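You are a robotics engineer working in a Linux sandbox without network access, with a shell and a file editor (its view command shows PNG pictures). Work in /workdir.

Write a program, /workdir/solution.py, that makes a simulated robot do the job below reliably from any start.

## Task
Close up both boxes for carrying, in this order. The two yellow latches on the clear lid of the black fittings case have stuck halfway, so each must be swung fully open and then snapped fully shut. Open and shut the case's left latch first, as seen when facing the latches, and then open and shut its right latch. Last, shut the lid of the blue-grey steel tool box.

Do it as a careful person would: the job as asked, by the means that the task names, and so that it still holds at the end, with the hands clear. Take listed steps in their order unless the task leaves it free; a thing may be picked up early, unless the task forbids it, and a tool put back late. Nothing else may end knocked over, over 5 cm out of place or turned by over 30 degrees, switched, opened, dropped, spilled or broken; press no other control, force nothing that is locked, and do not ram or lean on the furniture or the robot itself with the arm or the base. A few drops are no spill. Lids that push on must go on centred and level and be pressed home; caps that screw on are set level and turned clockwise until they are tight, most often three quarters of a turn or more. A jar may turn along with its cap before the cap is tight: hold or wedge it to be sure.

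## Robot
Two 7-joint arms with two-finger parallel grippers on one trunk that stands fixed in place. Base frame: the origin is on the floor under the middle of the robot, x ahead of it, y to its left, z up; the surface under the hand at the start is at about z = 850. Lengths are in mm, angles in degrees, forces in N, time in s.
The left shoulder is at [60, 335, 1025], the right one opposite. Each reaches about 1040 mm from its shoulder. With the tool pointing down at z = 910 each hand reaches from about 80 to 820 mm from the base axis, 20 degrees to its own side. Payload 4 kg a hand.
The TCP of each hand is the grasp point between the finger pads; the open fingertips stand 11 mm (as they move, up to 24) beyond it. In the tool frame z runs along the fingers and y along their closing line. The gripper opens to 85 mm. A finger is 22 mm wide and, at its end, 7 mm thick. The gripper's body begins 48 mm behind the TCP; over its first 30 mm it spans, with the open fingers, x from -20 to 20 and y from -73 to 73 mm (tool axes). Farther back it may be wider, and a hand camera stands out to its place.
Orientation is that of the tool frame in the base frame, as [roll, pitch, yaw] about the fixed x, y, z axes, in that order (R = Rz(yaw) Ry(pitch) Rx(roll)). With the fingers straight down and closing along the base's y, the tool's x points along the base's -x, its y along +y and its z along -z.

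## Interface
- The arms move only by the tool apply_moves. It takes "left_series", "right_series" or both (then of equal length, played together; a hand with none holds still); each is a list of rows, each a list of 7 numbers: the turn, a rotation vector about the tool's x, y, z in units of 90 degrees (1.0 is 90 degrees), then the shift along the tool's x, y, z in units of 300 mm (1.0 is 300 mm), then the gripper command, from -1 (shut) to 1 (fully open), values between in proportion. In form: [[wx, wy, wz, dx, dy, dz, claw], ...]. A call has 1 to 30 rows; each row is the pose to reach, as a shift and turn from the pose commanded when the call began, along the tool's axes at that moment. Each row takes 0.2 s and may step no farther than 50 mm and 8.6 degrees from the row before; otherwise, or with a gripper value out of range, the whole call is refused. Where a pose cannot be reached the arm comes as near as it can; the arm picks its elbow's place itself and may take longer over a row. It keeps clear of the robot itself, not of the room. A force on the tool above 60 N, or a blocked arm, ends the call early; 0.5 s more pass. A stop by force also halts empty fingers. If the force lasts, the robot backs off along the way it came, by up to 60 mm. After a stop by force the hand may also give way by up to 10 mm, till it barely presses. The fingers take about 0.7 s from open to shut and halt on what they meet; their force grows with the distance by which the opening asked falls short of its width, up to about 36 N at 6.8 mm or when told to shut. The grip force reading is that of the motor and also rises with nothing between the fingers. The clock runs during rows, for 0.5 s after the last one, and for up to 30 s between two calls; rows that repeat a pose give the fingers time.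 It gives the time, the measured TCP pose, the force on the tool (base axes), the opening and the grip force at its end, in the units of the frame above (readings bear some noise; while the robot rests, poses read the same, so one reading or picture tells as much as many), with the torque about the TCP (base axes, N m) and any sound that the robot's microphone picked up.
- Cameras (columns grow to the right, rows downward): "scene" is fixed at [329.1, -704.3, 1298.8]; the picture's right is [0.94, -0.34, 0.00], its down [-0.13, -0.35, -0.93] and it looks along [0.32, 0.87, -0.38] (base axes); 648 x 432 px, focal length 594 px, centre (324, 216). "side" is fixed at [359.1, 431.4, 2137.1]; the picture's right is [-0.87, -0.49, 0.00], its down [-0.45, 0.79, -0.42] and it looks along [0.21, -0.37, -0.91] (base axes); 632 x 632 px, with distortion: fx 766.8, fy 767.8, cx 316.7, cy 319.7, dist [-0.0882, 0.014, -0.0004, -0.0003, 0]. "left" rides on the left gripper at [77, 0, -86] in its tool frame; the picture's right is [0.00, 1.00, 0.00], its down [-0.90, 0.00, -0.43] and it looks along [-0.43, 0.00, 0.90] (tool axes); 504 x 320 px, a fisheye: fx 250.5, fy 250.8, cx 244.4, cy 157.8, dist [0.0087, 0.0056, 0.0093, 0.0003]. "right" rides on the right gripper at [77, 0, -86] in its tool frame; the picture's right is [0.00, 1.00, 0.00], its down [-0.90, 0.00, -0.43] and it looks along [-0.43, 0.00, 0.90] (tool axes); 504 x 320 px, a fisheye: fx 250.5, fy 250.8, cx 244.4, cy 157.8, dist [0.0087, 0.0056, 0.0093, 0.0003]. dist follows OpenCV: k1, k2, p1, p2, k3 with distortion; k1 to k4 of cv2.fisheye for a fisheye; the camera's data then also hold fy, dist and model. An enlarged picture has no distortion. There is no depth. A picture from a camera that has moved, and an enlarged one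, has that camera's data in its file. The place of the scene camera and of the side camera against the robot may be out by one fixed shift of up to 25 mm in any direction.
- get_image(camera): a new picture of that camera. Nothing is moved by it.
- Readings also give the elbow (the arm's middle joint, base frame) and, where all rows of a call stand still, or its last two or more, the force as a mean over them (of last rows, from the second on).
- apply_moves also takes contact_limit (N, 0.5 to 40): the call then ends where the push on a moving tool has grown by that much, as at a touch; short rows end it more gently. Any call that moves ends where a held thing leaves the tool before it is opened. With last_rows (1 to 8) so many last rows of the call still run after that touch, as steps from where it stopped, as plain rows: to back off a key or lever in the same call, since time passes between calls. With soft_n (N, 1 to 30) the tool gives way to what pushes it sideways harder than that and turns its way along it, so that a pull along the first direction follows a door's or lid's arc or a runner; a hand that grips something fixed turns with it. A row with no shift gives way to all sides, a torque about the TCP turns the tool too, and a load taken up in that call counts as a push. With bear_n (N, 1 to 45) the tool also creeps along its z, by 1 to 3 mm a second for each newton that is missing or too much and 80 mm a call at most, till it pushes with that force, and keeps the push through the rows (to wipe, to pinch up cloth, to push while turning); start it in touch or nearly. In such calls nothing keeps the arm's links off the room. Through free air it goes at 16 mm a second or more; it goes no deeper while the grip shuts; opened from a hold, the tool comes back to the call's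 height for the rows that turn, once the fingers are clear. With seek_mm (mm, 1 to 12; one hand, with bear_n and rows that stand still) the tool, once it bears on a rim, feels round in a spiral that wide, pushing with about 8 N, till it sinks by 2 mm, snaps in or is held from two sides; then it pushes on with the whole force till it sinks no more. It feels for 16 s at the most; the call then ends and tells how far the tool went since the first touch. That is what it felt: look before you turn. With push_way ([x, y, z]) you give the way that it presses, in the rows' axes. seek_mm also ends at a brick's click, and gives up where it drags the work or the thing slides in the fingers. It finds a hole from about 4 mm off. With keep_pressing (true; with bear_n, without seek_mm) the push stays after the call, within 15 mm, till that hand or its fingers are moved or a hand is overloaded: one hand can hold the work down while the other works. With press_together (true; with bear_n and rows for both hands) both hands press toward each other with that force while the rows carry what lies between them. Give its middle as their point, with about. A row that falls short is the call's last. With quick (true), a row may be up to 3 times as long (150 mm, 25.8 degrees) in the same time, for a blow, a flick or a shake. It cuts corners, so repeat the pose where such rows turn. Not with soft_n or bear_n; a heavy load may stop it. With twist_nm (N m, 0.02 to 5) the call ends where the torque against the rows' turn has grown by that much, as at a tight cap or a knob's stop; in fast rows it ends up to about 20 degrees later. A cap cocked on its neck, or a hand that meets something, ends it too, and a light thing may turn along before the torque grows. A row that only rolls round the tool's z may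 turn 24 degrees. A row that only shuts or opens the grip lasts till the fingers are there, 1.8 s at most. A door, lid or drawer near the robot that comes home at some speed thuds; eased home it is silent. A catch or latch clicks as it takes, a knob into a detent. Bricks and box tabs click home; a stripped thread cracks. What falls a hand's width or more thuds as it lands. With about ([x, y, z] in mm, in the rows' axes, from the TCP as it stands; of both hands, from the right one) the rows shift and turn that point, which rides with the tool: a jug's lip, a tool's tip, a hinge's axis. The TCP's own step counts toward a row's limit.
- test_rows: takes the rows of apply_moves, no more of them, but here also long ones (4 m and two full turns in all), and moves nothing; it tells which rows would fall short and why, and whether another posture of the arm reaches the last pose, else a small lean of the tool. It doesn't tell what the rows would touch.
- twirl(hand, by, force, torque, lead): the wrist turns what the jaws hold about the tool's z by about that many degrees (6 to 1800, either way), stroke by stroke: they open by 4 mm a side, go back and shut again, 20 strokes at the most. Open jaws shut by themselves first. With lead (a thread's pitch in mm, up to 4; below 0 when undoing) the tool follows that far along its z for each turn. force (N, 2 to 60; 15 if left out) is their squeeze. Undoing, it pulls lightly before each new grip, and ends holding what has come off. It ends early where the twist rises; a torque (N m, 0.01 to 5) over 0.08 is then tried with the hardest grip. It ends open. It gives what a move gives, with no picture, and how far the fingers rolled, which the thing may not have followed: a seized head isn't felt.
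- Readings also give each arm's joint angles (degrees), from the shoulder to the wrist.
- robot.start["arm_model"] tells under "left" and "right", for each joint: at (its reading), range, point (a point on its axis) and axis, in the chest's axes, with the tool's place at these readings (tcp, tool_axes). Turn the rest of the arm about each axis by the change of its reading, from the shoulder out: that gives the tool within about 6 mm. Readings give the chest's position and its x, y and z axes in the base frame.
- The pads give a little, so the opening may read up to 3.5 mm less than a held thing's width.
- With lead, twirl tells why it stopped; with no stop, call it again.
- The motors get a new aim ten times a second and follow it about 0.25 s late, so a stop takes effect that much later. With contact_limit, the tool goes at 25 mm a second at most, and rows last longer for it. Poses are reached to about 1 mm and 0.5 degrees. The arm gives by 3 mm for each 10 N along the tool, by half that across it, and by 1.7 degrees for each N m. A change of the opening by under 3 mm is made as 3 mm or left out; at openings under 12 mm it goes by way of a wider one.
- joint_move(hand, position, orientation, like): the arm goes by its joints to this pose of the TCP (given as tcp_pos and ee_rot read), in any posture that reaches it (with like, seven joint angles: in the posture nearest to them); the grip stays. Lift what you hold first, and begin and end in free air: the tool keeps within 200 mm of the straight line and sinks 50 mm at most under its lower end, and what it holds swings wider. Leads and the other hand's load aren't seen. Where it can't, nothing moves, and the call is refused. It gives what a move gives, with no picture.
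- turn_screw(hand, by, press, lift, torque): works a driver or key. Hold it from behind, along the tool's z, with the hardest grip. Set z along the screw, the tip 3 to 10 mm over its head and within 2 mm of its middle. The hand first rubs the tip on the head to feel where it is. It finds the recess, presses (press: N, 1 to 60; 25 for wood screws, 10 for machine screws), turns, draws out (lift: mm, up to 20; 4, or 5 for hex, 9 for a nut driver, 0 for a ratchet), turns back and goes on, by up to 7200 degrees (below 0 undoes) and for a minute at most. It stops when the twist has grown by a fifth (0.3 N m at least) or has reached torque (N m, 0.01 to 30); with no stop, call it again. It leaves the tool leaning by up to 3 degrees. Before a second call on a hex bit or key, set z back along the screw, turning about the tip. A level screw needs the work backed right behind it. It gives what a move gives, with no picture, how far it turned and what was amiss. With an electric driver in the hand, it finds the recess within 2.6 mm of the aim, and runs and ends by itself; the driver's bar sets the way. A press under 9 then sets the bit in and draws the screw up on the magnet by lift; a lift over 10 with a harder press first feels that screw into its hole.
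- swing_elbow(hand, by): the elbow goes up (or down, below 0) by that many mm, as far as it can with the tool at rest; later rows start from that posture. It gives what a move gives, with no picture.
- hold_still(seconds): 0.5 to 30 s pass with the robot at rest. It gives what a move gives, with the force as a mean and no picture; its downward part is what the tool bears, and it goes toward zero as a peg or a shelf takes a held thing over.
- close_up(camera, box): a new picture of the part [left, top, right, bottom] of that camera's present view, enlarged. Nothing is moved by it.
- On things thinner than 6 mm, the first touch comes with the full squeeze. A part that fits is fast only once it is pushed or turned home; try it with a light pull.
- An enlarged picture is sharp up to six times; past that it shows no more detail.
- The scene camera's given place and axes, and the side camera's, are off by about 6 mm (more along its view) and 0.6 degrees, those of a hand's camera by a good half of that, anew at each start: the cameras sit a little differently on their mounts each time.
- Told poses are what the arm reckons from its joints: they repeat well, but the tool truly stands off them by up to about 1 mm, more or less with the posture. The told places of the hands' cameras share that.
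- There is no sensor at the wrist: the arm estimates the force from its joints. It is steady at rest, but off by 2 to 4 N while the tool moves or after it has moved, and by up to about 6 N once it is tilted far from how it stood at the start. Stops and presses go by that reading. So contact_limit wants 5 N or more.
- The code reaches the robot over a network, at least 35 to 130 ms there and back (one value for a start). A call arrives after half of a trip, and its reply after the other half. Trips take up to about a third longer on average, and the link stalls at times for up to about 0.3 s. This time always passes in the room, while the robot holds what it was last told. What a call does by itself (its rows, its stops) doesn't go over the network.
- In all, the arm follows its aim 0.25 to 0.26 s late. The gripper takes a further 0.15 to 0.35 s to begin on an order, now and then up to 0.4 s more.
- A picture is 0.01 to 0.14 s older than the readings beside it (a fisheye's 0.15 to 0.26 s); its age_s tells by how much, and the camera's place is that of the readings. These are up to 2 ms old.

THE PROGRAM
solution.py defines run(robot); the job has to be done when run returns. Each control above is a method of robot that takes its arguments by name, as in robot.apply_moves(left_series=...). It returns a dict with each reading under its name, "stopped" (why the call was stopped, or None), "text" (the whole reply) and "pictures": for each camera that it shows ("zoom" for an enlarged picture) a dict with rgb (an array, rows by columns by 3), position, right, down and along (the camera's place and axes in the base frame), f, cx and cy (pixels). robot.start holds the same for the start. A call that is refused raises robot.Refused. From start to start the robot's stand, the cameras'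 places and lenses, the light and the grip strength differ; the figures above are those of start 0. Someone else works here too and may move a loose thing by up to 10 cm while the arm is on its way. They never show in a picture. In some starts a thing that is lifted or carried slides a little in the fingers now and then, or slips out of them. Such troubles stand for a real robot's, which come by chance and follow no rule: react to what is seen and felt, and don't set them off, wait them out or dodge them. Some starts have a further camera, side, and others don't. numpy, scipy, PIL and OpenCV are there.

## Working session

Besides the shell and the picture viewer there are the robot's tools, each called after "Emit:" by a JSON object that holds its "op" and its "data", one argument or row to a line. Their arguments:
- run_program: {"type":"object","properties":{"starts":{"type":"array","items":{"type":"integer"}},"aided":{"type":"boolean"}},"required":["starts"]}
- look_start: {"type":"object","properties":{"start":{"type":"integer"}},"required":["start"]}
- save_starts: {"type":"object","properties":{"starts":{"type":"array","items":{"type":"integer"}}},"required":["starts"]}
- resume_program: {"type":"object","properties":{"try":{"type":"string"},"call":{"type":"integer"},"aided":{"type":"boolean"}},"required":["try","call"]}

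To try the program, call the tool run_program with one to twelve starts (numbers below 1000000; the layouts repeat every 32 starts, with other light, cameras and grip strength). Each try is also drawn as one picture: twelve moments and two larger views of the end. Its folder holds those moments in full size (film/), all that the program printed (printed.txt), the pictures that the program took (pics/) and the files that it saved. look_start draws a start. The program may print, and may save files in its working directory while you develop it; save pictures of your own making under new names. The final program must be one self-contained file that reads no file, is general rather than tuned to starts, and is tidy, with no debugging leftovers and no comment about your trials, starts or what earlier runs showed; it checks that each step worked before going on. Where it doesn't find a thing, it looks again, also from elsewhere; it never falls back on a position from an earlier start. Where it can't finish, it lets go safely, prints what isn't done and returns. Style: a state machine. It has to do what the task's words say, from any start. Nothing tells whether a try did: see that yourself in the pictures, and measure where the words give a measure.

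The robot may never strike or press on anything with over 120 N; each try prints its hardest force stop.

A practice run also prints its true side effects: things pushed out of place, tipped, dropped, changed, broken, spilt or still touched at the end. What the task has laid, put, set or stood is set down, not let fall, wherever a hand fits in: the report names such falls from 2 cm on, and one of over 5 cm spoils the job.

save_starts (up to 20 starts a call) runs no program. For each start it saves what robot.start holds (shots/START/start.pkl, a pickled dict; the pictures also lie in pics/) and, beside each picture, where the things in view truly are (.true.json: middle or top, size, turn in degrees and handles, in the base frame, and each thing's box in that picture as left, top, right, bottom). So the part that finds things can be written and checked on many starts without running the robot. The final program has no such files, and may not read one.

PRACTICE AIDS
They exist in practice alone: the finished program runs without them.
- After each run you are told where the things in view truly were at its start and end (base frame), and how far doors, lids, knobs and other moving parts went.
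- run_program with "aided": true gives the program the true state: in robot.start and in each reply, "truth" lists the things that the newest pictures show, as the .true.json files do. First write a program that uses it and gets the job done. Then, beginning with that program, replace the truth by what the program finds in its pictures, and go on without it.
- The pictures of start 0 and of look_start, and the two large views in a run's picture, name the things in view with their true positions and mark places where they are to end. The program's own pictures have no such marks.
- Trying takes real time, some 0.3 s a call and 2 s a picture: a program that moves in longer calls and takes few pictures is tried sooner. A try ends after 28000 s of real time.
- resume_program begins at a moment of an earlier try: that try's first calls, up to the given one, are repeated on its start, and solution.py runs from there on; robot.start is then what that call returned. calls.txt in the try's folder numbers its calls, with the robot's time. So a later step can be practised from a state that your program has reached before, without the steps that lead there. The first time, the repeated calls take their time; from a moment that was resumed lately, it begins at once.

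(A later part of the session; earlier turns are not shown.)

```bash
cd /workdir; wc dev/main.py dev/hook.py; cat dev/main.py | sed -n 1,520p
```

```text
 1025  5538 48643 dev/main.py
   68   238  3529 dev/hook.py
 1093  5776 52172 total
"""Close up the fittings case and the steel tool box.

Each latch is pinched by its sides and swung open about its own hinge, then
pushed shut with the closed fingertips until it clicks. The tool box's lid is
taken by its wire handle and eased down. Latches and box are found by fitting
their shapes to pictures from the hand cameras, before and after every step.

Lengths are in mm, angles in degrees and forces in N. A pose is a pair of the
TCP's position and the matrix whose columns are the tool's axes.
"""
import itertools
from collections import Counter
from dataclasses import dataclass, replace

import cv2
import numpy as np
from scipy.ndimage import map_coordinates
from scipy.optimize import least_squares
from scipy.spatial.transform import Rotation

UP = np.array([0.0, 0.0, 1.0])
BENCH_Z = 850.0
TRAVEL_Z = 1200.0           # the hands clear everything on the bench at this height

# The gripper, in its tool frame.
FULL_OPENING = 85.0
FINGER_CORNER = np.array([11.0, 0.0, 24.0])     # camera-side end of a nearly shut finger
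CAMERA_AT = np.array([77.0, 0.0, -86.0])
CAMERA_AXES = np.array([[0.0, 1.0, 0.0], [-0.9025, 0.0, -0.4307], [-0.4307, 0.0, 0.9025]])
MOUNT_DOUBT = np.array([3.0, 3.0, 5.0, 0.35, 0.35, 0.35])   # of the camera's place and turn

# A shut latch as blocks with rounded edges, from its hinge: (outward, along the hinge, up).
LATCH_ROUNDING = 1.0
LATCH_BLOCKS = [
    ((5.1, 8.0), (-20.0, 20.0), (-29.7, 4.0)),          # plate
    ((-3.0, 8.0), (-20.0, 20.0), (1.0, 4.0)),           # top flange
    ((-0.9, 8.0), (-20.0, 20.0), (-29.7, -26.8)),       # hook
    ((5.1, 13.9), (-13.0, 13.0), (-29.7, -26.8)),       # finger lip
]
LATCH_CORNERS = np.array([list(itertools.product(*block))
                          for block in np.array(LATCH_BLOCKS) + [LATCH_ROUNDING, -LATCH_ROUNDING]])
LATCH_MIDDLE = np.array([5.5, 0.0, -12.0])
LATCH_HEIGHT = 75.0         # of its hinge above the bench
LATCH_SPACING = 304.0
LATCH_SPLAY = 10.0          # each latch is turned outward on the case's curved front
LATCH_TRAVEL = 80.0
RIM_CLEARANCE = 15.5        # open fingers stay this far out from the hinge, off the case's rim
CASE_TOP = 3.0              # of the case's lid above the latches' hinges

# The tool box, from the middle of its hinge: (along the hinge, to the front, up).
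BOX_HINGE_HEIGHT = 67.0
BOX_HALF_LENGTH, BOX_BACK, BOX_FRONT, BOX_RIM = 157.0, 5.0, 199.0, -2.0
LID_HALF_LENGTH, LID_BACK, LID_FRONT, LID_TOP, LID_SKIRT = 159.5, 3.0, 201.3, 1.5, -12.0
HANDLE = np.array([-41.0, 102.0, 30.0])         # middle of the handle's bar
BOX_MIDDLE = np.array([0.0, 50.0, 50.0])        # of the body and the open lid together
LID_TRAVEL = 105.0


class Trouble(Exception):
    """A step did not work."""


# ---------------------------------------------------------------- geometry

def unit(v):
    return v / np.linalg.norm(v, axis=-1, keepdims=True)


def level(heading):
    return np.array([np.cos(np.radians(heading)), np.sin(np.radians(heading)), 0.0])


def turn(axis, angle):
    return Rotation.from_rotvec(axis * np.radians(angle)).as_matrix()


def tool_axes(along, camera_side):
    x = unit(camera_side - along * (camera_side @ along))
    return np.column_stack([x, np.cross(along, x), along])


def aim(heading, dip):
    """Tool axes for fingers that point along the heading and dip down, the camera on top."""
    c, s = np.cos(np.radians(dip)), np.sin(np.radians(dip))
    return tool_axes(level(heading) * c - UP * s, level(heading) * s + UP * c)


def placed(point, axes, tool_point):
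    """The pose that brings a point of the tool frame to a point in the room."""
    return point - axes @ tool_point, axes


def backed(pose, by):
    return pose[0] - pose[1][:, 2] * by, pose[1]


def raised(pose, z):
    return np.array([*pose[0][:2], max(z, pose[0][2])]), pose[1]


def gap(a, b):
    """Distance and angle between two poses."""
    return np.linalg.norm(a[0] - b[0]), np.degrees(Rotation.from_matrix(a[1].T @ b[1]).magnitude())


def in_steps(start, poses, step, step_angle):
    steps = []
    for goal in poses:
        distance, angle = gap(start, goal)
        count = max(1, int(np.ceil(max(distance / step, angle / step_angle))))
        spin = Rotation.from_matrix(start[1].T @ goal[1]).as_rotvec()
        for part in np.arange(1, count + 1) / count:
            steps.append((start[0] + (goal[0] - start[0]) * part,
                          start[1] @ Rotation.from_rotvec(spin * part).as_matrix()))
        start = goal
    return steps


# ---------------------------------------------------------------- cameras

@dataclass
class View:
    """A picture with its camera: place, axes (right, down, along) and lens."""
    rgb: np.ndarray
    position: np.ndarray
    axes: np.ndarray
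    focal: np.ndarray
    centre: np.ndarray
    fisheye: np.ndarray

    @classmethod
    def of(cls, p):
        return cls(np.asarray(p["rgb"]), np.array(p["position"], float),
                   unit(np.array([p["right"], p["down"], p["along"]], float)),
                   np.array([p["f"], p.get("fy", p["f"])], float), np.array([p["cx"], p["cy"]], float),
                   np.array(p["dist"], float) if p.get("model") == "fisheye" else None)

    def corrected(self, mount, shift=0.0):
        """The same view with the camera shifted and turned on its mount."""
        return replace(self, position=self.position + mount[:3] @ self.axes + shift,
                       axes=Rotation.from_rotvec(np.radians(mount[3:])).as_matrix() @ self.axes)

    def project(self, points):
        seen = (points - self.position) @ self.axes.T
        across, depth = seen[..., :2], seen[..., 2:]
        if self.fisheye is None:
            return self.centre + self.focal * across / np.maximum(depth, 1.0)
        radius = np.linalg.norm(across, axis=-1, keepdims=True) + 1e-9
        angle = np.arctan2(radius, depth)
        bent = angle * np.polyval([*self.fisheye[::-1], 1.0], angle ** 2)
        return self.centre + self.focal * across / radius * bent

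    def shows(self, pixels, border=0):
        return ((pixels >= border) & (pixels <= np.array(self.rgb.shape[1::-1]) - 1 - border)).all(-1)

    def mm_per_pixel(self, point):
        return np.linalg.norm(point - self.position, axis=-1) / self.focal[0]

    def above_fingers(self):
        """The part of a hand camera's whole view that the fingers never cover."""
        return replace(self, rgb=self.rgb[:int(self.centre[1]) + 14])

    def plan(self, corner, size, cell):
        """The picture redrawn on a level plane, rows along x and columns along y."""
        grid = np.zeros((*size, 3))
        grid[..., :2] = np.moveaxis(np.indices(size), 0, -1) * cell
        pixels = self.project(grid + corner).astype(np.float32)
        return cv2.remap(self.rgb, pixels, None, cv2.INTER_LINEAR)


def adjust(hand, views, guess, misfit, scale):
    """Fit an object's parameters together with the camera's mount and each view's small error.

    misfit(parameters, index, view) gives one view's residuals in mm. Returns the parameters,
    the corrected views, and the mount with its new weight.
    """
    n = len(guess)

    def cameras(x):
        return [view.corrected(x[n:n + 6], shift) for view, shift in zip(views, x[n + 6:].reshape(-1, 3))]

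    def residuals(x):
        parts = []
        for index, view in enumerate(cameras(x)):
            r = misfit(x[:n], index, view)
            robust = np.sign(r) * np.sqrt(np.log1p((r / scale) ** 2))
            parts.append(robust * np.sqrt(40.0 / max(len(r), 40)))
        return np.concatenate([*parts, hand.mount_weight @ (x[n:n + 6] - hand.mount), x[n + 6:] / 0.5])

    start = np.concatenate([guess, hand.mount, np.zeros(3 * len(views))])
    fit = least_squares(lambda d: residuals(start + d), np.zeros(len(start)),
                        x_scale="jac", max_nfev=30, ftol=1e-4)
    x = start + fit.x
    doubt = np.linalg.inv(fit.jac.T @ fit.jac + 1e-6 * np.eye(len(x)))[n:n + 6, n:n + 6]
    return x[:n], cameras(x), (x[n:n + 6], np.linalg.cholesky(np.linalg.inv(doubt)).T)


# ---------------------------------------------------------------- the latches

@dataclass
class Latch:
    hinge: np.ndarray
    heading: float          # the way that one looks when facing the latch
    angle: float            # 0 is shut

    @property
    def outward(self):
        return -level(self.heading)

    @property
    def axis(self):
        return level(self.heading + 90.0)

    def point(self, local, angle=None):
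        swing = turn(self.axis, self.angle if angle is None else angle)
        return self.hinge + local @ np.array([self.outward, self.axis, UP]) @ swing.T

    def outline_distance(self, view, pixels):
        """Signed distance in mm from pixels to the latch's outline in a view."""
        distances = []
        for corners in view.project(self.point(LATCH_CORNERS)):
            hull = corners[cv2.convexHull(corners.astype(np.float32), returnPoints=False)[:, 0]]
            sides, offsets = np.roll(hull, -1, 0) - hull, pixels[:, None] - hull
            part = np.clip((offsets * sides).sum(-1) / ((sides ** 2).sum(1) + 1e-9), 0.0, 1.0)
            distance = np.linalg.norm(offsets - part[..., None] * sides, axis=-1).min(1)
            inside = (offsets[..., 0] * sides[:, 1] < offsets[..., 1] * sides[:, 0]).all(1)
            distances.append(np.where(inside, -distance, distance))
        return np.min(distances, 0) * view.mm_per_pixel(self.hinge) - LATCH_ROUNDING

    def off_the_hinge(self, view, pixels):
        """The pixels that lie clear of the hinge, where the latch's colour glows on the case."""
        a, b = view.project(np.array([self.hinge, self.hinge + self.axis]))
        across = unit(b - a)[::-1] * [1.0, -1.0]
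        return pixels[np.abs((pixels - a) @ across) * view.mm_per_pixel(self.hinge) > 8.0]


def yellowness(rgb):
    """How much more green than blue each pixel holds than grey does, against the yellowest in the picture."""
    r, g, b = np.moveaxis(cv2.GaussianBlur(rgb.astype(np.float32), (0, 0), 0.8), -1, 0)
    grey = r - b < 0.35 * r
    yellow = np.minimum(r, g) - b * (g[grey].sum() + 1.0) / (b[grey].sum() + 1.0)
    strong = yellow[yellow > max(40.0, 0.5 * yellow.max())]
    return yellow / (np.median(strong) if len(strong) else np.inf)


def find_latch_pair(view):
    """Rough places of the left and right latch: two yellow patches the right way apart."""
    cell, z = 2.0, BENCH_Z + LATCH_HEIGHT - 4.0
    corner = np.array([300.0, -750.0, z])
    mask = (yellowness(view.plan(corner, (350, 650), cell)) > 0.5).astype(np.uint8)
    contours = cv2.findContours(mask, cv2.RETR_EXTERNAL, cv2.CHAIN_APPROX_SIMPLE)[0]
    patches = []
    for contour in contours:
        (column, row), sides, _ = cv2.minAreaRect(contour)
        if 8.0 < min(sides) * cell and 28.0 < max(sides) * cell < 70.0:
            patches.append(corner + np.array([row, column, 0.0]) * cell)
    pairs = [(abs(np.linalg.norm(a - b) - LATCH_SPACING), a, b)
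             for a, b in itertools.permutations(patches, 2) if a[1] > b[1]]
    pairs = [pair for pair in pairs if pair[0] < 20.0]
    if not pairs:
        return None
    _, left, right = min(pairs, key=lambda pair: pair[0])
    heading = np.degrees(np.arctan2(right[0] - left[0], left[1] - right[1]))
    return {side: Latch(middle + level(heading + splay) * 12.0 + UP * 4.0, heading + splay, LATCH_TRAVEL / 2)
            for side, middle, splay in (("left", left, -LATCH_SPLAY), ("right", right, LATCH_SPLAY))}


def latch_outline(view, near):
    """The middle of the latch that a close view shows whole, and points where its outline is sharp."""
    yellow = yellowness(view.rgb)
    mask = cv2.morphologyEx((yellow > 0.36).astype(np.uint8), cv2.MORPH_OPEN, np.ones((5, 5), np.uint8))
    contours = cv2.findContours(mask, cv2.RETR_EXTERNAL, cv2.CHAIN_APPROX_NONE)[0]
    contour = max(contours, key=cv2.contourArea, default=None)
    if contour is None or cv2.contourArea(contour) * view.mm_per_pixel(near) ** 2 < 200.0:
        raise Trouble("the latch is not where it was seen")
    pixels = contour[:, 0].astype(float)
    if not view.shows(pixels, 2).all():
        raise Trouble("the latch is not wholly in view")
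    outward = unit((np.roll(pixels, -4, 0) - np.roll(pixels, 4, 0))[:, ::-1] * [-1.0, 1.0] + 1e-9)
    offsets = np.arange(-5.0, 5.1, 0.5)
    across = pixels[:, None] + outward[:, None] * offsets[:, None]
    profile = map_coordinates(yellow, [across[..., 1], across[..., 0]], order=1, mode="nearest")
    fall = np.maximum(-np.diff(profile), 0.0) ** 2 + 1e-12
    edge = pixels + outward * (fall @ (offsets[:-1] + 0.25) / fall.sum(1))[:, None]
    sharp = profile[:, -2:].mean(1) < 0.2 * profile[:, :2].mean(1)
    return pixels.mean(0), edge[sharp][::max(1, len(pixels) // 150)]


def fit_latch(hand, views, rough):
    """The latch whose shape best explains its outlines in several views."""
    middles, outlines = zip(*(latch_outline(view, rough.hinge) for view in views))
    first_cameras = [view.corrected(hand.mount) for view in views]
    middle = least_squares(lambda point: np.ravel([camera.project(point) for camera in first_cameras])
                           - np.ravel(middles), rough.hinge).x

    def settle(angle):
        latch = Latch(middle - Latch(np.zeros(3), rough.heading, angle).point(LATCH_MIDDLE), rough.heading, angle)
        used = outlines
        for scale in (1.5, 0.5, 0.2):
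            x, cameras, mount = adjust(
                hand, views, [*latch.hinge, latch.heading, latch.angle],
                lambda x, index, view: Latch(x[:3], x[3], x[4]).outline_distance(view, used[index]), scale)
            latch = Latch(x[:3], x[3], x[4])
            used = [latch.off_the_hinge(*pair) for pair in zip(cameras, outlines)]
        misses = [np.abs(latch.outline_distance(*pair)) for pair in zip(cameras, used)]
        return np.mean([np.sum(miss < 0.25) / (len(miss) + 3.0) for miss in misses]), latch, mount

    support, latch, mount = max(map(settle, (5.0, LATCH_TRAVEL / 2, LATCH_TRAVEL)), key=lambda fit: fit[0])
    if support < 0.75 or not -4.0 < latch.angle < LATCH_TRAVEL + 4.0:
        raise Trouble("the views of the latch do not agree")
    hand.mount, hand.mount_weight = mount
    return latch


def latch_is_there(view, latch):
    """Whether the yellow in a view lies on the latch as it was measured."""
    rows, columns = np.nonzero(yellowness(view.rgb)[::4, ::4] > 0.6)
    if len(rows) * (4 * view.mm_per_pixel(latch.hinge)) ** 2 < 200.0:
        return False
    return np.mean(latch.outline_distance(view, 4.0 * np.column_stack([columns, rows])) < 1.5) > 0.93


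def latch_views(latch):
    """For each wanted view, poses from the best to the most easily reached."""
    def pose(aside, dip):
        return placed(latch.point(LATCH_MIDDLE), aim(latch.heading + aside, dip), np.array([10.0, 0.0, 90.0]))

    return [[pose(aside * part, 60.0 + (dip - 60.0) * part) for part in (1.0, 0.75, 0.5, 0.25, 0.0)]
            for aside, dip in ((0.0, 35.0), (35.0, 50.0), (0.0, 75.0), (-35.0, 50.0))]


def opening_path(latch, dip):
    """Poses of a pinch on the latch's sides, from the grip to just past fully open."""
    axes = aim(latch.heading, dip)
    edge = latch.point(np.array([6.0, 0.0, -24.7]))
    reach = min(((edge - latch.hinge) @ latch.outward - RIM_CLEARANCE) / np.cos(np.radians(dip)), 12.0)
    grip = placed(edge + axes[:, 2] * reach, axes, FINGER_CORNER - [0.0, 0.0, 1.0])
    swings = [turn(latch.axis, by) for by in np.linspace(0.0, LATCH_TRAVEL + 6.0 - latch.angle, 16)]
    return [(latch.hinge + swing @ (grip[0] - latch.hinge), swing @ axes) for swing in swings]


def closing_path(latch, dip):
    """Poses in which the shut fingertips sweep the latch down until it meets its catch."""
    axes = aim(latch.heading, dip)
    return [placed(latch.point(np.array([7.0, 0.0, -20.0]), angle), axes, FINGER_CORNER)
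            for angle in np.linspace(latch.angle + 30.0, 14.0, 16)]


def holding_poses(latch, latch_side, hand_side):
    """Poses with the fingertips on the case's lid behind a latch, for a hand that comes from its own side.

    A side is 1 for left and -1 for right.
    """
    facing = latch.heading + LATCH_SPLAY * latch_side
    aside = 0.0 if hand_side == latch_side else 100.0
    spot = latch.hinge + level(facing) * 130.0 + level(facing + 90.0 * hand_side) * aside + UP * CASE_TOP
    return [placed(spot, aim(-hand_side * heading, dip), FINGER_CORNER * [-1.0, 0.0, 1.0])
            for heading, dip in ((48.0, 45.0), (45.0, 35.0), (40.0, 28.0))]


# ---------------------------------------------------------------- the tool box

@dataclass
class ToolBox:
    hinge: np.ndarray
    heading: float          # of the hinge; the box lies to its right
    angle: float            # of the lid, 0 is shut

    def axes(self, angle):
        """Rows: along the hinge, to the free edge, and out of the top of a lid at this angle."""
        along = level(self.heading)
        return np.array([along, np.cross(along, UP), UP]) @ turn(along, -angle).T

    def point(self, local, angle):
        return self.hinge + np.asarray(local) @ self.axes(angle)

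    def rings(self):
        """Corners of the body's rim and foot, and of the lid's top and skirt."""
        def ring(half, back, front, height, angle):
            return self.point([[-half, back, height], [half, back, height],
                               [half, front, height], [-half, front, height]], angle)

        return ([ring(BOX_HALF_LENGTH, BOX_BACK, BOX_FRONT, z, 0.0) for z in (BOX_RIM, -BOX_HINGE_HEIGHT)]
                + [ring(LID_HALF_LENGTH, LID_BACK, LID_FRONT, z, self.angle) for z in (LID_TOP, LID_SKIRT)])

    def edge_points(self):
        """Points along the edges of body and lid, and the edges' directions there."""
        rim, foot, top, skirt = self.rings()
        edges = [(rim[i], foot[i], 3) for i in range(4)]
        edges += [(ring[i - 1], ring[i], 12) for ring in (rim, foot) for i in range(4)]
        edges += [(ring[i - 1], ring[i], 12) for ring in (top, skirt) for i in (0, 2, 3)]
        points = [a + np.outer((np.arange(n) + 0.5) / n, b - a) for a, b, n in edges]
        return np.concatenate(points), np.concatenate([np.tile(unit(b - a), (n, 1)) for a, b, n in edges])

    def hides(self, points, eye):
        rim, foot, top, skirt = self.rings()
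        sheets = [(rim[i], rim[i - 1], foot[i]) for i in range(4)]
        sheets += [(top[i], top[i - 1], skirt[i]) for i in (0, 2, 3)] + [(top[0], top[1], top[3])]
        sight = unit(eye - points)
        hidden = np.zeros(len(points), bool)
        for corner, *ends in sheets:
            sides = np.array(ends) - corner
            normal = np.cross(*sides)
            distance = (corner - points) @ normal / (sight @ normal + 1e-9)
            within = (points + sight * distance[:, None] - corner) @ sides.T / (sides ** 2).sum(1)
            hidden |= (distance > 1.0) & ((within > 0.0) & (within < 1.0)).all(1)
        return hidden


def brightness(rgb):
    return cv2.GaussianBlur(np.log(rgb.astype(np.float32).mean(2) + 20.0), (0, 0), 0.8)


def match_edges(view, grey, box, reach):
    """Look across each visible edge of the box, up to reach mm to each side, for an edge in the picture.

    Returns the indices of the edge points, the pixels found, the edges' normals in the picture,
    and a strength from 0 to 1 for each.
    """
    points, ways = box.edge_points()
    pixels = view.project(points)
    chosen = np.flatnonzero(view.shows(pixels, 8) & ~box.hides(points, view.position))
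    pixels = pixels[chosen]
    along = unit(view.project(points[chosen] + ways[chosen]) - pixels + 1e-9)
    across = along[:, ::-1] * [1.0, -1.0]
    span = np.maximum(1.5, reach / view.mm_per_pixel(points[chosen]))[:, None]
    widest = np.ceil(span.max(initial=1.5))
    offsets = np.arange(-widest - 0.5, widest + 0.6, 0.5)
    patch = (pixels[:, None, None] + across[:, None, None] * offsets[:, None, None]
             + along[:, None, None] * np.arange(-5.0, 6.0, 2.0)[:, None])
    profile = map_coordinates(grey, [patch[..., 1], patch[..., 0]], order=1, mode="nearest")
    slopes = profile[:, 2:] - profile[:, :-2]
    steady = np.maximum(np.abs(slopes.mean(2)) - slopes.std(2), 0.0)
    offsets = offsets[1:-1]
    best = (np.sqrt(steady) * np.exp(-0.5 * (offsets / span) ** 2) * (np.abs(offsets) < span + 0.5)).argmax(1)
    strength = steady[np.arange(len(best)), best]
    return chosen, pixels + across * offsets[best, None], across, strength / (strength + 0.02)


def edge_support(view, grey, box, reach):
    """How well the box's visible edges show in a view, from 0 to 1."""
    strength = match_edges(view, grey, box, reach)[3]
    return strength.sum() / max(len(strength), 25)


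def edge_evidence(view, grey, box, reach):
    """How much more edge the box explains than clutter would; this compares boxes that show unlike edges."""
    return (match_edges(view, grey, box, reach)[3] - 0.6).sum()


def best_lid_angle(views, greys, box, reach):
    boxes = [replace(box, angle=angle) for angle in np.arange(0.0, LID_TRAVEL + 1.0, 1.5)]
    return max(boxes, key=lambda b: sum(edge_evidence(v, g, b, reach) for v, g in zip(views, greys)))


def settle_box(hand, views, greys, box, reaches):
    """Draw the box onto the edges in the views, looking less far for them each time."""
    cameras = [view.corrected(hand.mount) for view in views]
    for reach in reaches:
        matches = [match_edges(camera, grey, box, reach) for camera, grey in zip(cameras, greys)]
        edge_points = {}

        def misfit(x, index, view):
            key = x.tobytes()
            if key not in edge_points:
                edge_points[key] = ToolBox(x[:3], x[3], x[4]).edge_points()[0]
            chosen, pixels, across, strength = matches[index]
            points = edge_points[key][chosen]
            off = ((view.project(points) - pixels) * across).sum(1) * strength
            return np.append(off * views[index].mm_per_pixel(points), (x[2] - BENCH_Z - BOX_HINGE_HEIGHT) * 0.3)

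        x, cameras, mount = adjust(hand, views, [*box.hinge, box.heading, box.angle], misfit, max(0.7, reach / 3))
        box = ToolBox(x[:3], x[3], x[4])
    return box, cameras, mount


def rim_candidates(view, count):
    """Likely places (middle, heading) of a rectangle the size of the box's rim."""
    cell, size = 2.5, 480
    corner = np.array([150.0, -400.0, BENCH_Z + BOX_HINGE_HEIGHT + BOX_RIM])
    grey = brightness(view.plan(corner, (size, size), cell))
    length, width = round(2 * BOX_HALF_LENGTH / cell), round((BOX_FRONT - BOX_BACK) / cell)

    def opposite_sides(image, side, apart):
        lines = np.abs(cv2.blur(cv2.Sobel(image, cv2.CV_32F, 1, 0), (1, 11)))
        lines = cv2.dilate(lines / (lines + 0.3), np.ones((1, 3), np.uint8))
        lines = cv2.blur(lines - cv2.blur(lines, (21, 1)), (1, side))
        return np.roll(lines, apart // 2, 1), np.roll(lines, -(apart // 2), 1)

    found = []
    for heading in np.arange(-90.0, 90.0, 1.5):
        warp = cv2.getRotationMatrix2D((size / 2, size / 2), -heading, 1.0)
        image = cv2.warpAffine(grey, warp, (size, size), borderMode=cv2.BORDER_REPLICATE)
        sides = [*opposite_sides(image, length, width),
                 *(side.T for side in opposite_sides(np.ascontiguousarray(image.T), width, length))]
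        score = np.mean(sides, 0) + np.min(sides, 0)
        for _ in range(3):
            _, value, _, at = cv2.minMaxLoc(score)
            cv2.circle(score, at, 8, -1.0, -1)
            column, row = cv2.invertAffineTransform(warp) @ [*at, 1.0]
            found.append((value, corner + np.array([row, column, 0.0]) * cell, heading))
    kept = []
    for _, middle, heading in sorted(found, key=lambda entry: -entry[0]):
        if all(np.linalg.norm(middle - m) > 15.0 or abs(heading - h) > 6.0 for m, h in kept):
            kept.append((middle, heading))
    return kept[:count]


def find_tool_box(hand, view):
    """Rough place of the tool box in one wide view."""
    camera, grey = view.corrected(hand.mount), brightness(view.rgb)
    boxes = []
    for middle, long_way in rim_candidates(camera, 8):
        for heading in (long_way, long_way + 180.0):
            hinge = middle + level(heading + 90.0) * (BOX_BACK + BOX_FRONT) / 2 - UP * BOX_RIM
            boxes.append(best_lid_angle([camera], [grey], ToolBox(hinge, heading, 0.0), 4.0))
    boxes.sort(key=lambda box: -edge_evidence(camera, grey, box, 4.0))
    fits = [settle_box(hand, [view], [grey], box, (8.0, 5.0, 3.0)) for box in boxes[:4]]
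    box, (camera,), _ = max(fits, key=lambda fit: edge_evidence(fit[1][0], grey, fit[0], 2.0))
    return box if edge_support(camera, grey, box, 1.0) > 0.62 else None
```

```bash
cd /workdir; sed -n 520,1030p dev/main.py
```

```text
    return box if edge_support(camera, grey, box, 1.0) > 0.62 else None


def fit_tool_box(hand, views, rough):
    """The box whose edges best explain several views."""
    greys = [brightness(view.rgb) for view in views]
    box, cameras = rough, [view.corrected(hand.mount) for view in views]
    for reaches in ((10.0, 6.0, 4.0), (4.0, 2.5, 1.5)):
        box, cameras, mount = settle_box(hand, views, greys, best_lid_angle(cameras, greys, box, 5.0), reaches)
    if min(edge_support(camera, grey, box, 1.0) for camera, grey in zip(cameras, greys)) < 0.55:
        raise Trouble("the views of the tool box do not agree")
    hand.mount, hand.mount_weight = mount
    return box


def box_views(box):
    """For each wanted view, poses from the best to the most easily reached, all above the open lid."""
    middle = box.point(BOX_MIDDLE, 0.0)

    def pose(aside, dip):
        axes = aim(box.heading + aside, dip)
        return raised(placed(middle, axes, np.array([-75.0, 0.0, 310.0])), box.hinge[2] + 250.0)

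    return [[pose(aside * part, 45.0 + (dip - 45.0) * part) for part in (1.0, 0.75, 0.5, 0.25, 0.0)]
            for aside, dip in ((25.0, 35.0), (0.0, 55.0), (-45.0, 30.0))]


def lid_pose(box, angle, slant):
    """The pose that holds the handle's bar at this angle of the lid.

    The fingers slant along the bar. They turn less than the lid does, so the
    bar rolls between them and the wrist stays on the hinge's side.
    """
    along, _, outward = box.axes(angle - np.interp(angle, (0.0, LID_TRAVEL), (-30.0, 20.0)))
    fingers = along * np.cos(np.radians(slant)) - outward * np.sin(np.radians(slant))
    return placed(box.point(HANDLE, angle), tool_axes(fingers, outward), np.array([0.0, 0.0, 14.0]))


def lid_path(box, slant):
    return [lid_pose(box, angle, slant) for angle in np.linspace(box.angle, min(box.angle, 4.0), 30)]


# ---------------------------------------------------------------- the arms

class Arm:
    """An arm's kinematics, to choose postures that stay clear of its limits."""

    def __init__(self, start, name):
        model = start["arm_model"][name]
        chest, origin = np.array(start["chest axes"]), np.array(start["chest position"])
        self.rest, self.range = np.array(model["at"]), np.array(model["range"])
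        self.points = np.array(model["point"]) @ chest + origin
        self.axes = unit(np.array(model["axis"])) @ chest
        self.tool = np.array(model["tcp"]) @ chest + origin, (np.array(model["tool_axes"]) @ chest).T
        self.side = np.sign(self.points[1, 1])

    def forward(self, joints):
        """The tool's pose, and a point on each joint's axis with that axis."""
        spin, shift, points, axes = np.eye(3), np.zeros(3), [], []
        turns = turn(self.axes, (joints - self.rest)[:, None])
        for joint_turn, point, axis in zip(turns, self.points, self.axes):
            points.append(spin @ point + shift)
            axes.append(spin @ axis)
            spin, shift = spin @ joint_turn, shift + spin @ (point - joint_turn @ point)
        return (spin @ self.tool[0] + shift, spin @ self.tool[1]), np.array(points), np.array(axes)

    def solve(self, joints, pose, rounds):
        for _ in range(rounds):
            tool, points, axes = self.forward(joints)
            error = np.append((pose[0] - tool[0]) / 300.0, Rotation.from_matrix(pose[1] @ tool[1].T).as_rotvec())
            if np.abs(error).max() < 1e-3:
                return joints
            jacobian = np.hstack([np.cross(axes, tool[0] - points) / 300.0, axes]).T
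            step = np.degrees(jacobian.T @ np.linalg.solve(jacobian @ jacobian.T + 1e-3 * np.eye(6), error))
            joints = joints + step * min(1.0, 20.0 / np.abs(step).max())
        return None

    def ease(self, joints):
        """Above 0 where the joints are off their stops and singularities, and the elbow is up on its own side."""
        _, points, axes = self.forward(joints)
        jacobian = np.hstack([np.cross(axes, points[5] - points) / 300.0, axes])
        room = np.minimum(joints - self.range[:, 0], self.range[:, 1] - joints)
        ahead, aside, height = points[3] * [1.0, self.side, 1.0]
        elbow = min(ahead + 100.0, aside - 60.0, 720.0 - aside, height - 1120.0)
        return min(room[0::2].min() / 2, room[1::2].min() * 2, elbow / 5,
                   np.linalg.svd(jacobian, compute_uv=False)[-1] * 150.0)

    def ease_along(self, joints, poses):
        """The least ease on the way through the poses."""
        least = np.inf
        for pose in in_steps(self.forward(joints)[0], poses, 25.0, 6.0):
            joints = self.solve(joints, pose, 12)
            if joints is None:
                return -np.inf
            least = min(least, self.ease(joints))
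            if least < 0.0:
                break
        return least

    def best_posture(self, poses, near):
        """Joints at the first pose, not far from near, from which the others are easily followed, with that ease."""
        wrist = backed(poses[0], 310.0)[0] - self.points[1]
        bearing = np.degrees(np.arctan2(-self.side * wrist[1], wrist[0]))
        postures = []
        for swivel, roll, bend in itertools.product((0.0, 20.0, 45.0, -20.0), (0.0, 80.0, -80.0), (50.0, -50.0)):
            joints = self.solve(np.array([bearing - 1.5 * swivel, 25.0, -swivel, 100.0, roll, bend, -roll]),
                                poses[0], 40)
            if joints is not None:
                joints[4:] = (joints[4:] + 180.0) % 360.0 - 180.0
                if all(np.abs(joints - other).max() > 12.0 for other in postures):
                    postures.append(joints)
        return max(((self.ease_along(joints, poses), joints) for joints in postures), default=(-np.inf, None),
                   key=lambda entry: min(entry[0], 22.0) - 0.015 * np.abs(entry[1] - near).sum())

    def waypoints(self, start, goal):
        """Joints on the direct way between two postures, so close together that the tool goes nearly straight."""
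        parts = np.linspace(0.0, 1.0, 5)[:, None]
        track = np.array([self.forward(joints)[0][0] for joints in start + (goal - start) * parts])
        if np.linalg.norm(track - track[0] - (track[-1] - track[0]) * parts, axis=1).max() < 40.0:
            return [goal]
        return self.waypoints(start, (start + goal) / 2) + self.waypoints((start + goal) / 2, goal)

    def route(self, start, goal):
        """Waypoints to another posture. The joints turn while the upper arm is upright, which keeps the hand high."""
        stops = [start, *(np.array([q[0], 0.0, q[2], 70.0, *q[4:]]) for q in (start, goal)), goal]
        return [joints for leg in zip(stops, stops[1:]) for joints in self.waypoints(*leg)]


class Hand:
    """Moves one hand, and looks with its camera."""

    EASY, POSSIBLE = 10.0, 2.0
    GIVE = np.array([0.3, 0.3, 0.7])    # somewhat less than the outstretched arm gives, in mm for each N

    def __init__(self, robot, name):
        self.robot, self.name = robot, name
        self.arm = Arm(robot.start, name)
        self.reply = robot.start
        self.target = self.pose
        self.opening = float(np.clip(self.width, 0.0, FULL_OPENING))
        self.clicked = False
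        self.lens = None
        self.mount, self.mount_weight = np.zeros(6), np.diag(1.0 / MOUNT_DOUBT)

    def reading(self, key):
        return np.array(self.reply[f"{self.name}_{key}"], float)

    @property
    def pose(self):
        return self.reading("tcp_pos"), Rotation.from_euler("xyz", self.reading("ee_rot"), degrees=True).as_matrix()

    @property
    def width(self):
        return float(self.reading("width"))

    def push(self, poses, step=40.0, step_angle=7.0, rest=0, **options):
        """Go through the poses; False if a touch or anything else ended the move early."""
        steps = in_steps(self.target, poses, step, step_angle)
        steps += steps[-1:] * rest
        for first in range(0, len(steps), 30):
            part = steps[first:first + 30]
            at, axes = self.target
            rows = [[*(Rotation.from_matrix(axes.T @ turned).as_rotvec() / (np.pi / 2)).tolist(),
                     *((point - at) @ axes / 300.0).tolist(), 2.0 * self.opening / FULL_OPENING - 1.0]
                    for point, turned in part]
            self.reply = self.robot.apply_moves(**{f"{self.name}_series": rows}, **options)
            self.clicked |= "click" in str(self.reply.get("heard", ""))
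            if self.reply["stopped"]:
                self.target = self.pose
                return False
            self.target = part[-1]
        return True

    def move(self, poses, **how):
        """Go through free air, and check that the hand arrives."""
        unhindered = self.push(poses, **how)
        distance, angle = gap(self.pose, poses[-1])
        if not unhindered or distance > 6.0 or angle > 3.0:
            self.target = self.pose
            raise Trouble(f"the {self.name} hand did not get through")

    def trim(self, pose):
        """Take out what the hand still stands off a pose."""
        for _ in range(2):
            if gap(self.pose, pose)[0] > 0.8:
                self.push([(self.target[0] + pose[0] - self.pose[0], self.target[1])], rest=1)

    def grip(self, opening):
        self.opening = opening
        self.push([self.target], rest=5)

    def lean_on(self, pose, force):
        """Touch down at a pose and build up a force on what is there, as far as the arm's give allows."""
        unloaded = self.reading("force")
        self.push([(pose[0] + 4.0 * unit(force), pose[1])], step=2.0)
        for _ in range(8):
            missing = force + self.reading("force") - unloaded
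            if np.linalg.norm(missing) < 2.0 or gap(self.pose, self.target)[0] > 20.0:
                break
            shift = np.clip(missing * self.GIVE, -5.0, 5.0)
            if gap(self.pose, pose)[0] > 10.0 or not self.push([(self.target[0] + shift, self.target[1])]):
                break
        if (unloaded - self.reading("force")) @ unit(force) < np.linalg.norm(force) / 2:
            raise Trouble(f"the {self.name} hand found nothing to press on")

    def lifted(self, pose):
        """The pose swung up about the shoulder to the travelling height, which leaves elbow and wrist as they are."""
        shoulder = self.arm.points[1]
        out = pose[0] - shoulder
        now, wanted = np.degrees(np.arcsin(np.array([out[2], TRAVEL_Z - shoulder[2]]) / np.linalg.norm(out)))
        swing = turn(unit(np.cross(out, UP)), max(wanted - now, 0.0))
        return shoulder + swing @ out, swing @ pose[1]

    def rise(self):
        if self.target[0][2] < TRAVEL_Z - 20.0:
            self.push([self.lifted(self.target)])
            self.target = self.pose

    def can_follow(self, poses, ease):
        return self.arm.ease_along(self.reading("joint angles"), poses) >= ease

    def best_posture(self, poses):
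        return self.arm.best_posture(poses, self.reading("joint angles"))

    def take_posture(self, pose, joints):
        """Swing the arm into another posture, high above the bench."""
        self.rise()
        route = self.arm.route(self.reading("joint angles"), joints)
        for like in route:
            at, axes = pose if like is route[-1] else self.arm.forward(like)[0]
            angles = Rotation.from_matrix(axes).as_euler("xyz", degrees=True)
            self.reply = self.robot.joint_move(hand=self.name, position=at.tolist(),
                                               orientation=angles.tolist(), like=like.tolist())
            self.target = self.pose
            if self.reply["stopped"] or gap(self.pose, (at, axes))[0] > 15.0:
                raise Trouble(f"the {self.name} arm was stopped while changing its posture")

    def prepare(self, paths):
        """Choose the first path that is easily followed, in another posture if need be; gives its index."""
        for index, path in enumerate(paths):
            if self.can_follow(path, self.EASY):
                return index
        plans = [self.best_posture([self.lifted(path[0]), *path]) for path in paths]
        index = max(range(len(paths)), key=lambda i: min(plans[i][0], 2 * self.EASY))
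        if plans[index][0] < self.POSSIBLE:
            raise Trouble(f"it is out of the {self.name} arm's reach")
        self.take_posture(self.lifted(paths[index][0]), plans[index][1])
        return index

    def travel(self, pose):
        """Go to a pose above the bench's things by way of the travelling height."""
        self.rise()
        path = [self.lifted(pose), pose]
        self.prepare([path])
        self.move(path, rest=2)

    def look(self):
        self.lens = View.of(self.robot.get_image(camera=self.name)["pictures"][self.name])
        return self.lens

    def look_closely(self, point, radius):
        """An enlarged picture of what lies within the radius round a point."""
        at, axes = self.pose
        camera = replace(self.lens or self.look(), position=at + axes @ CAMERA_AT, axes=CAMERA_AXES @ axes.T)
        pixel, half = camera.corrected(self.mount).project(point), radius / camera.mm_per_pixel(point)
        box = np.clip([pixel - half, pixel + half], 0, camera.rgb.shape[1::-1]).astype(int)
        reply = self.robot.close_up(camera=self.name, box=box.ravel().tolist())
        return View.of(reply["pictures"]["zoom"])

    def look_round(self, wanted, point, radius):
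        """Enlarged pictures of a point from each of the wanted views that the arm can reach."""
        self.prepare([list(tour) for tour in zip(*wanted)][:3])
        views = []
        for choices in wanted:
            pose = next((pose for pose in choices if self.can_follow([pose], self.POSSIBLE)), None)
            if pose is not None:
                self.move([pose], rest=2)
                views.append(self.look_closely(point, radius))
        if len(views) < 2:
            raise Trouble(f"the {self.name} hand cannot get enough views")
        return views


# ---------------------------------------------------------------- the job

class Job:
    """The state machine. Each state does one step and names the next state."""

    LATCH_OPEN, LATCH_SHUT, LID_SHUT = LATCH_TRAVEL - 4.0, 3.5, 1.5     # angles that count as done
    VISITS = {"open_latch": 4, "shut_latch": 4, "lower_lid": 4}         # for each part; other states 12
    PINCH_DIPS, PUSH_DIPS, LID_SLANTS = (50.0, 42.0, 60.0, 34.0, 70.0), (60.0, 66.0, 52.0), (45.0, 55.0, 35.0)

    def __init__(self, robot):
        self.robot = robot
        self.hands = {name: Hand(robot, name) for name in ("left", "right")}
        self.hand = None
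        self.to_do = [("left", "open"), ("left", "shut"), ("right", "open"), ("right", "shut"), ("lid", "shut")]
        self.latches, self.box, self.views_of_box = {}, None, []
        self.visits = Counter()

    @property
    def part(self):
        return self.to_do[0][0]

    @property
    def helper(self):
        return next(hand for hand in self.hands.values() if hand is not self.hand)

    def run(self):
        state = "clear_hands"
        while self.to_do:
            self.visits[state, self.part] += 1
            if self.visits[state, self.part] > self.VISITS.get(state, 12):
                break
            try:
                state = getattr(self, state)()
            except (Trouble, self.robot.Refused) as trouble:
                print(f"{state.replace('_', ' ')}: {trouble}")
                self.let_go()
                state = "clear_hands"
        for hand in self.hands.values():
            self.park(hand)
        for part, goal in self.to_do:
            print("Not done:", goal, "the", "tool box's lid" if part == "lid" else f"{part} latch")
        if not self.to_do:
            print("Both latches were swung open and snapped shut, and the tool box's lid is shut.")

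    def let_go(self):
        """Loosen the working hand's grip and draw it back along its fingers."""
        hand = self.hand
        if hand is not None and hand.target[0][2] < BENCH_Z + 280.0:
            if hand.opening == 0.0 and hand.width > 3.0:
                hand.grip(min(hand.width + 14.0, FULL_OPENING))
            hand.push([backed(hand.target, 50.0)], step=15.0)

    def park(self, hand):
        try:
            pose = np.array([500.0, 400.0 * hand.arm.side, TRAVEL_Z + 40.0]), aim(-15.0 * hand.arm.side, 50.0)
            if gap(hand.pose, pose)[0] > 10.0:
                hand.travel(pose)
        except (Trouble, self.robot.Refused) as trouble:
            print(f"parking: {trouble}")

    def work_with(self, name):
        """Make this the working hand, with the other one out of its way."""
        self.hand = self.hands[name]
        self.park(self.helper)
        return self.hand

    def survey(self, hand, lookouts, find):
        """Look from one place after another, beginning with a new one each time, until find succeeds."""
        first = self.visits["survey", self.part] % len(lookouts)
        self.visits["survey", self.part] += 1
        hand.rise()
        hand.opening = FULL_OPENING
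        for x, y, dip in lookouts[first:] + lookouts[:first]:
            hand.travel((np.array([x, y, TRAVEL_Z]), aim(0.0, dip)))
            found = find(hand.look())
            if found is not None:
                return found
        raise Trouble("it was not seen from any side")

    # The states.

    def clear_hands(self):
        for hand in self.hands.values():
            if hand.target[0][2] < BENCH_Z + 250.0:
                hand.rise()
        return "find_box" if self.part == "lid" else "find_case"

    def find_case(self):
        hand = self.work_with("right")
        lookouts = [(470.0, -220.0, 50.0), (420.0, -120.0, 50.0), (520.0, -320.0, 45.0), (520.0, -50.0, 40.0)]
        self.latches = self.survey(hand, lookouts, lambda view: find_latch_pair(view.corrected(hand.mount)))
        return "go_to_latch"

    def go_to_latch(self):
        latch = self.latches[self.part]
        paths = [opening_path(replace(latch, angle=LATCH_TRAVEL / 2), dip)[::5] for dip in self.PINCH_DIPS]
        ease = {name: min(Hand.EASY, max(self.hands[name].best_posture(path)[0] for path in paths))
                for name in ("right", "left")}
        self.work_with(max(ease, key=ease.get)).travel(latch_views(latch)[0][-1])
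        return "measure_latch"

    def measure_latch(self):
        hand, latch = self.hand, self.latches[self.part]
        hand.opening = FULL_OPENING
        views = hand.look_round(latch_views(latch), latch.point(LATCH_MIDDLE), 48.0)
        latch = self.latches[self.part] = fit_latch(hand, views, latch)
        if self.to_do[0][1] == "open":
            if latch.angle < self.LATCH_OPEN:
                return "open_latch"
            self.to_do.pop(0)
        if latch.angle > self.LATCH_SHUT:
            return "shut_latch"
        self.to_do.pop(0)
        return "find_box" if self.part == "lid" else "go_to_latch"

    def come_to_latch(self, paths, opening):
        """Bring the fingers near the start of one of the paths, and give that path."""
        hand, latch = self.hand, self.latches[self.part]
        ways_in = [[raised(backed(path[0], 25.0), latch.hinge[2] + 70.0), backed(path[0], 25.0)] for path in paths]
        index = hand.prepare([way_in + path for way_in, path in zip(ways_in, paths)])
        hand.opening = opening
        hand.move(ways_in[index][:1], rest=3)
        hand.move(ways_in[index][1:], rest=2, contact_limit=12.0)
        hand.trim(ways_in[index][1])
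        return paths[index]

    def check_latch(self):
        hand, latch = self.hand, self.latches[self.part]
        if not latch_is_there(hand.look_closely(latch.point(LATCH_MIDDLE), 40.0).corrected(hand.mount), latch):
            raise Trouble("the latch has moved")

    def hold_case(self, helper):
        """Hold the case down and draw it against the coming push, so that it neither slides nor jolts."""
        latch = self.latches[self.part]
        poses = holding_poses(latch, self.hands[self.part].arm.side, helper.arm.side)
        ways_in = [[helper.lifted(pose), raised(pose, pose[0][2] + 12.0)] for pose in poses]
        index = helper.prepare(ways_in)
        helper.opening = 0.0
        helper.move(ways_in[index], rest=2)
        pose = poses[index]
        helper.lean_on(pose, 6.0 * latch.outward - 19.0 * UP)

    def leave_latch(self):
        clear = backed(self.hand.target, 35.0)
        self.hand.push([clear, raised(clear, self.latches[self.part].hinge[2] + 75.0)], step=20.0)

    def open_latch(self):
        hand = self.hand
        path = self.come_to_latch([opening_path(self.latches[self.part], dip) for dip in self.PINCH_DIPS], 56.0)
        self.check_latch()
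        hand.move(path[:1], step=4.0, rest=1, contact_limit=9.0)
        hand.trim(path[0])
        hand.grip(0.0)
        if not 20.0 < hand.width < 46.0:
            raise Trouble("the fingers missed the latch")
        hand.push(path[1:], rest=2, contact_limit=25.0)
        hand.grip(58.0)
        self.leave_latch()
        return "measure_latch"

    def shut_latch(self):
        hand, latch = self.hand, self.latches[self.part]
        path = self.come_to_latch([closing_path(latch, dip) for dip in self.PUSH_DIPS], 0.0)
        helper = self.helper
        self.hold_case(helper)
        self.check_latch()
        hand.clicked = False
        hand.push(path, step=4.0, contact_limit=20.0)
        press = -0.33 * latch.outward - 0.94 * UP   # mostly down on the lip, which the bench takes
        while not hand.clicked:
            if np.linalg.norm(hand.reading("force")) > 45.0 or gap(hand.pose, hand.target)[0] > 26.0 or hand.target[0][2] < path[-1][0][2] - 30.0:
                break
            if not hand.push([(hand.target[0] + 2.0 * press, hand.target[1])]):
                break
        self.leave_latch()
        helper.push([helper.pose, raised(helper.pose, helper.pose[0][2] + 15.0)], step=5.0)
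        self.park(helper)
        return "measure_latch"

    def find_box(self):
        hand = self.work_with("left")
        lookouts = [(500.0, 180.0, 42.0), (480.0, 290.0, 45.0), (500.0, 60.0, 42.0), (420.0, 200.0, 50.0)]
        self.box = self.survey(hand, lookouts, lambda view: find_tool_box(hand, view))
        return "measure_box"

    def measure_box(self):
        hand = self.hand
        hand.opening = FULL_OPENING
        hand.travel(box_views(self.box)[0][-1])
        self.views_of_box = hand.look_round(box_views(self.box), self.box.point(BOX_MIDDLE, 0.0), 240.0)
        self.box = fit_tool_box(hand, self.views_of_box, self.box)
        if self.box.angle > self.LID_SHUT:
            return "lower_lid"
        self.to_do.pop(0)
        return "done"

    def lower_lid(self):
        hand, box = self.hand, self.box
        paths = [lid_path(box, slant) for slant in self.LID_SLANTS]
        ways_in = [[raised(backed(path[0], 55.0), box.hinge[2] + 270.0), backed(path[0], 55.0)] for path in paths]
        index = hand.prepare([way_in + path for way_in, path in zip(ways_in, paths)])
        slant, (above, before) = self.LID_SLANTS[index], ways_in[index]
        hand.opening = 30.0
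        hand.move([above], rest=2)
        hand.move([before], rest=2, contact_limit=12.0)
        hand.trim(before)
        box = self.box = fit_tool_box(hand, [*self.views_of_box, hand.look().above_fingers()], box)
        path = lid_path(box, slant)
        hand.move(path[:1], step=4.0, rest=1, contact_limit=9.0)
        hand.trim(path[0])
        hand.grip(0.0)
        if not 2.0 < hand.width < 14.0:
            raise Trouble("the fingers missed the handle")
        if not hand.push(path[1:], contact_limit=30.0):
            raise Trouble("the lid did not come down with the hand")
        hand.push([lid_pose(box, -4.0, slant)], step=0.4, contact_limit=12.0)
        hand.grip(22.0)
        hand.push([backed(hand.target, 50.0)], step=15.0)
        return "measure_box"


def run(robot):
    Job(robot).run()
```

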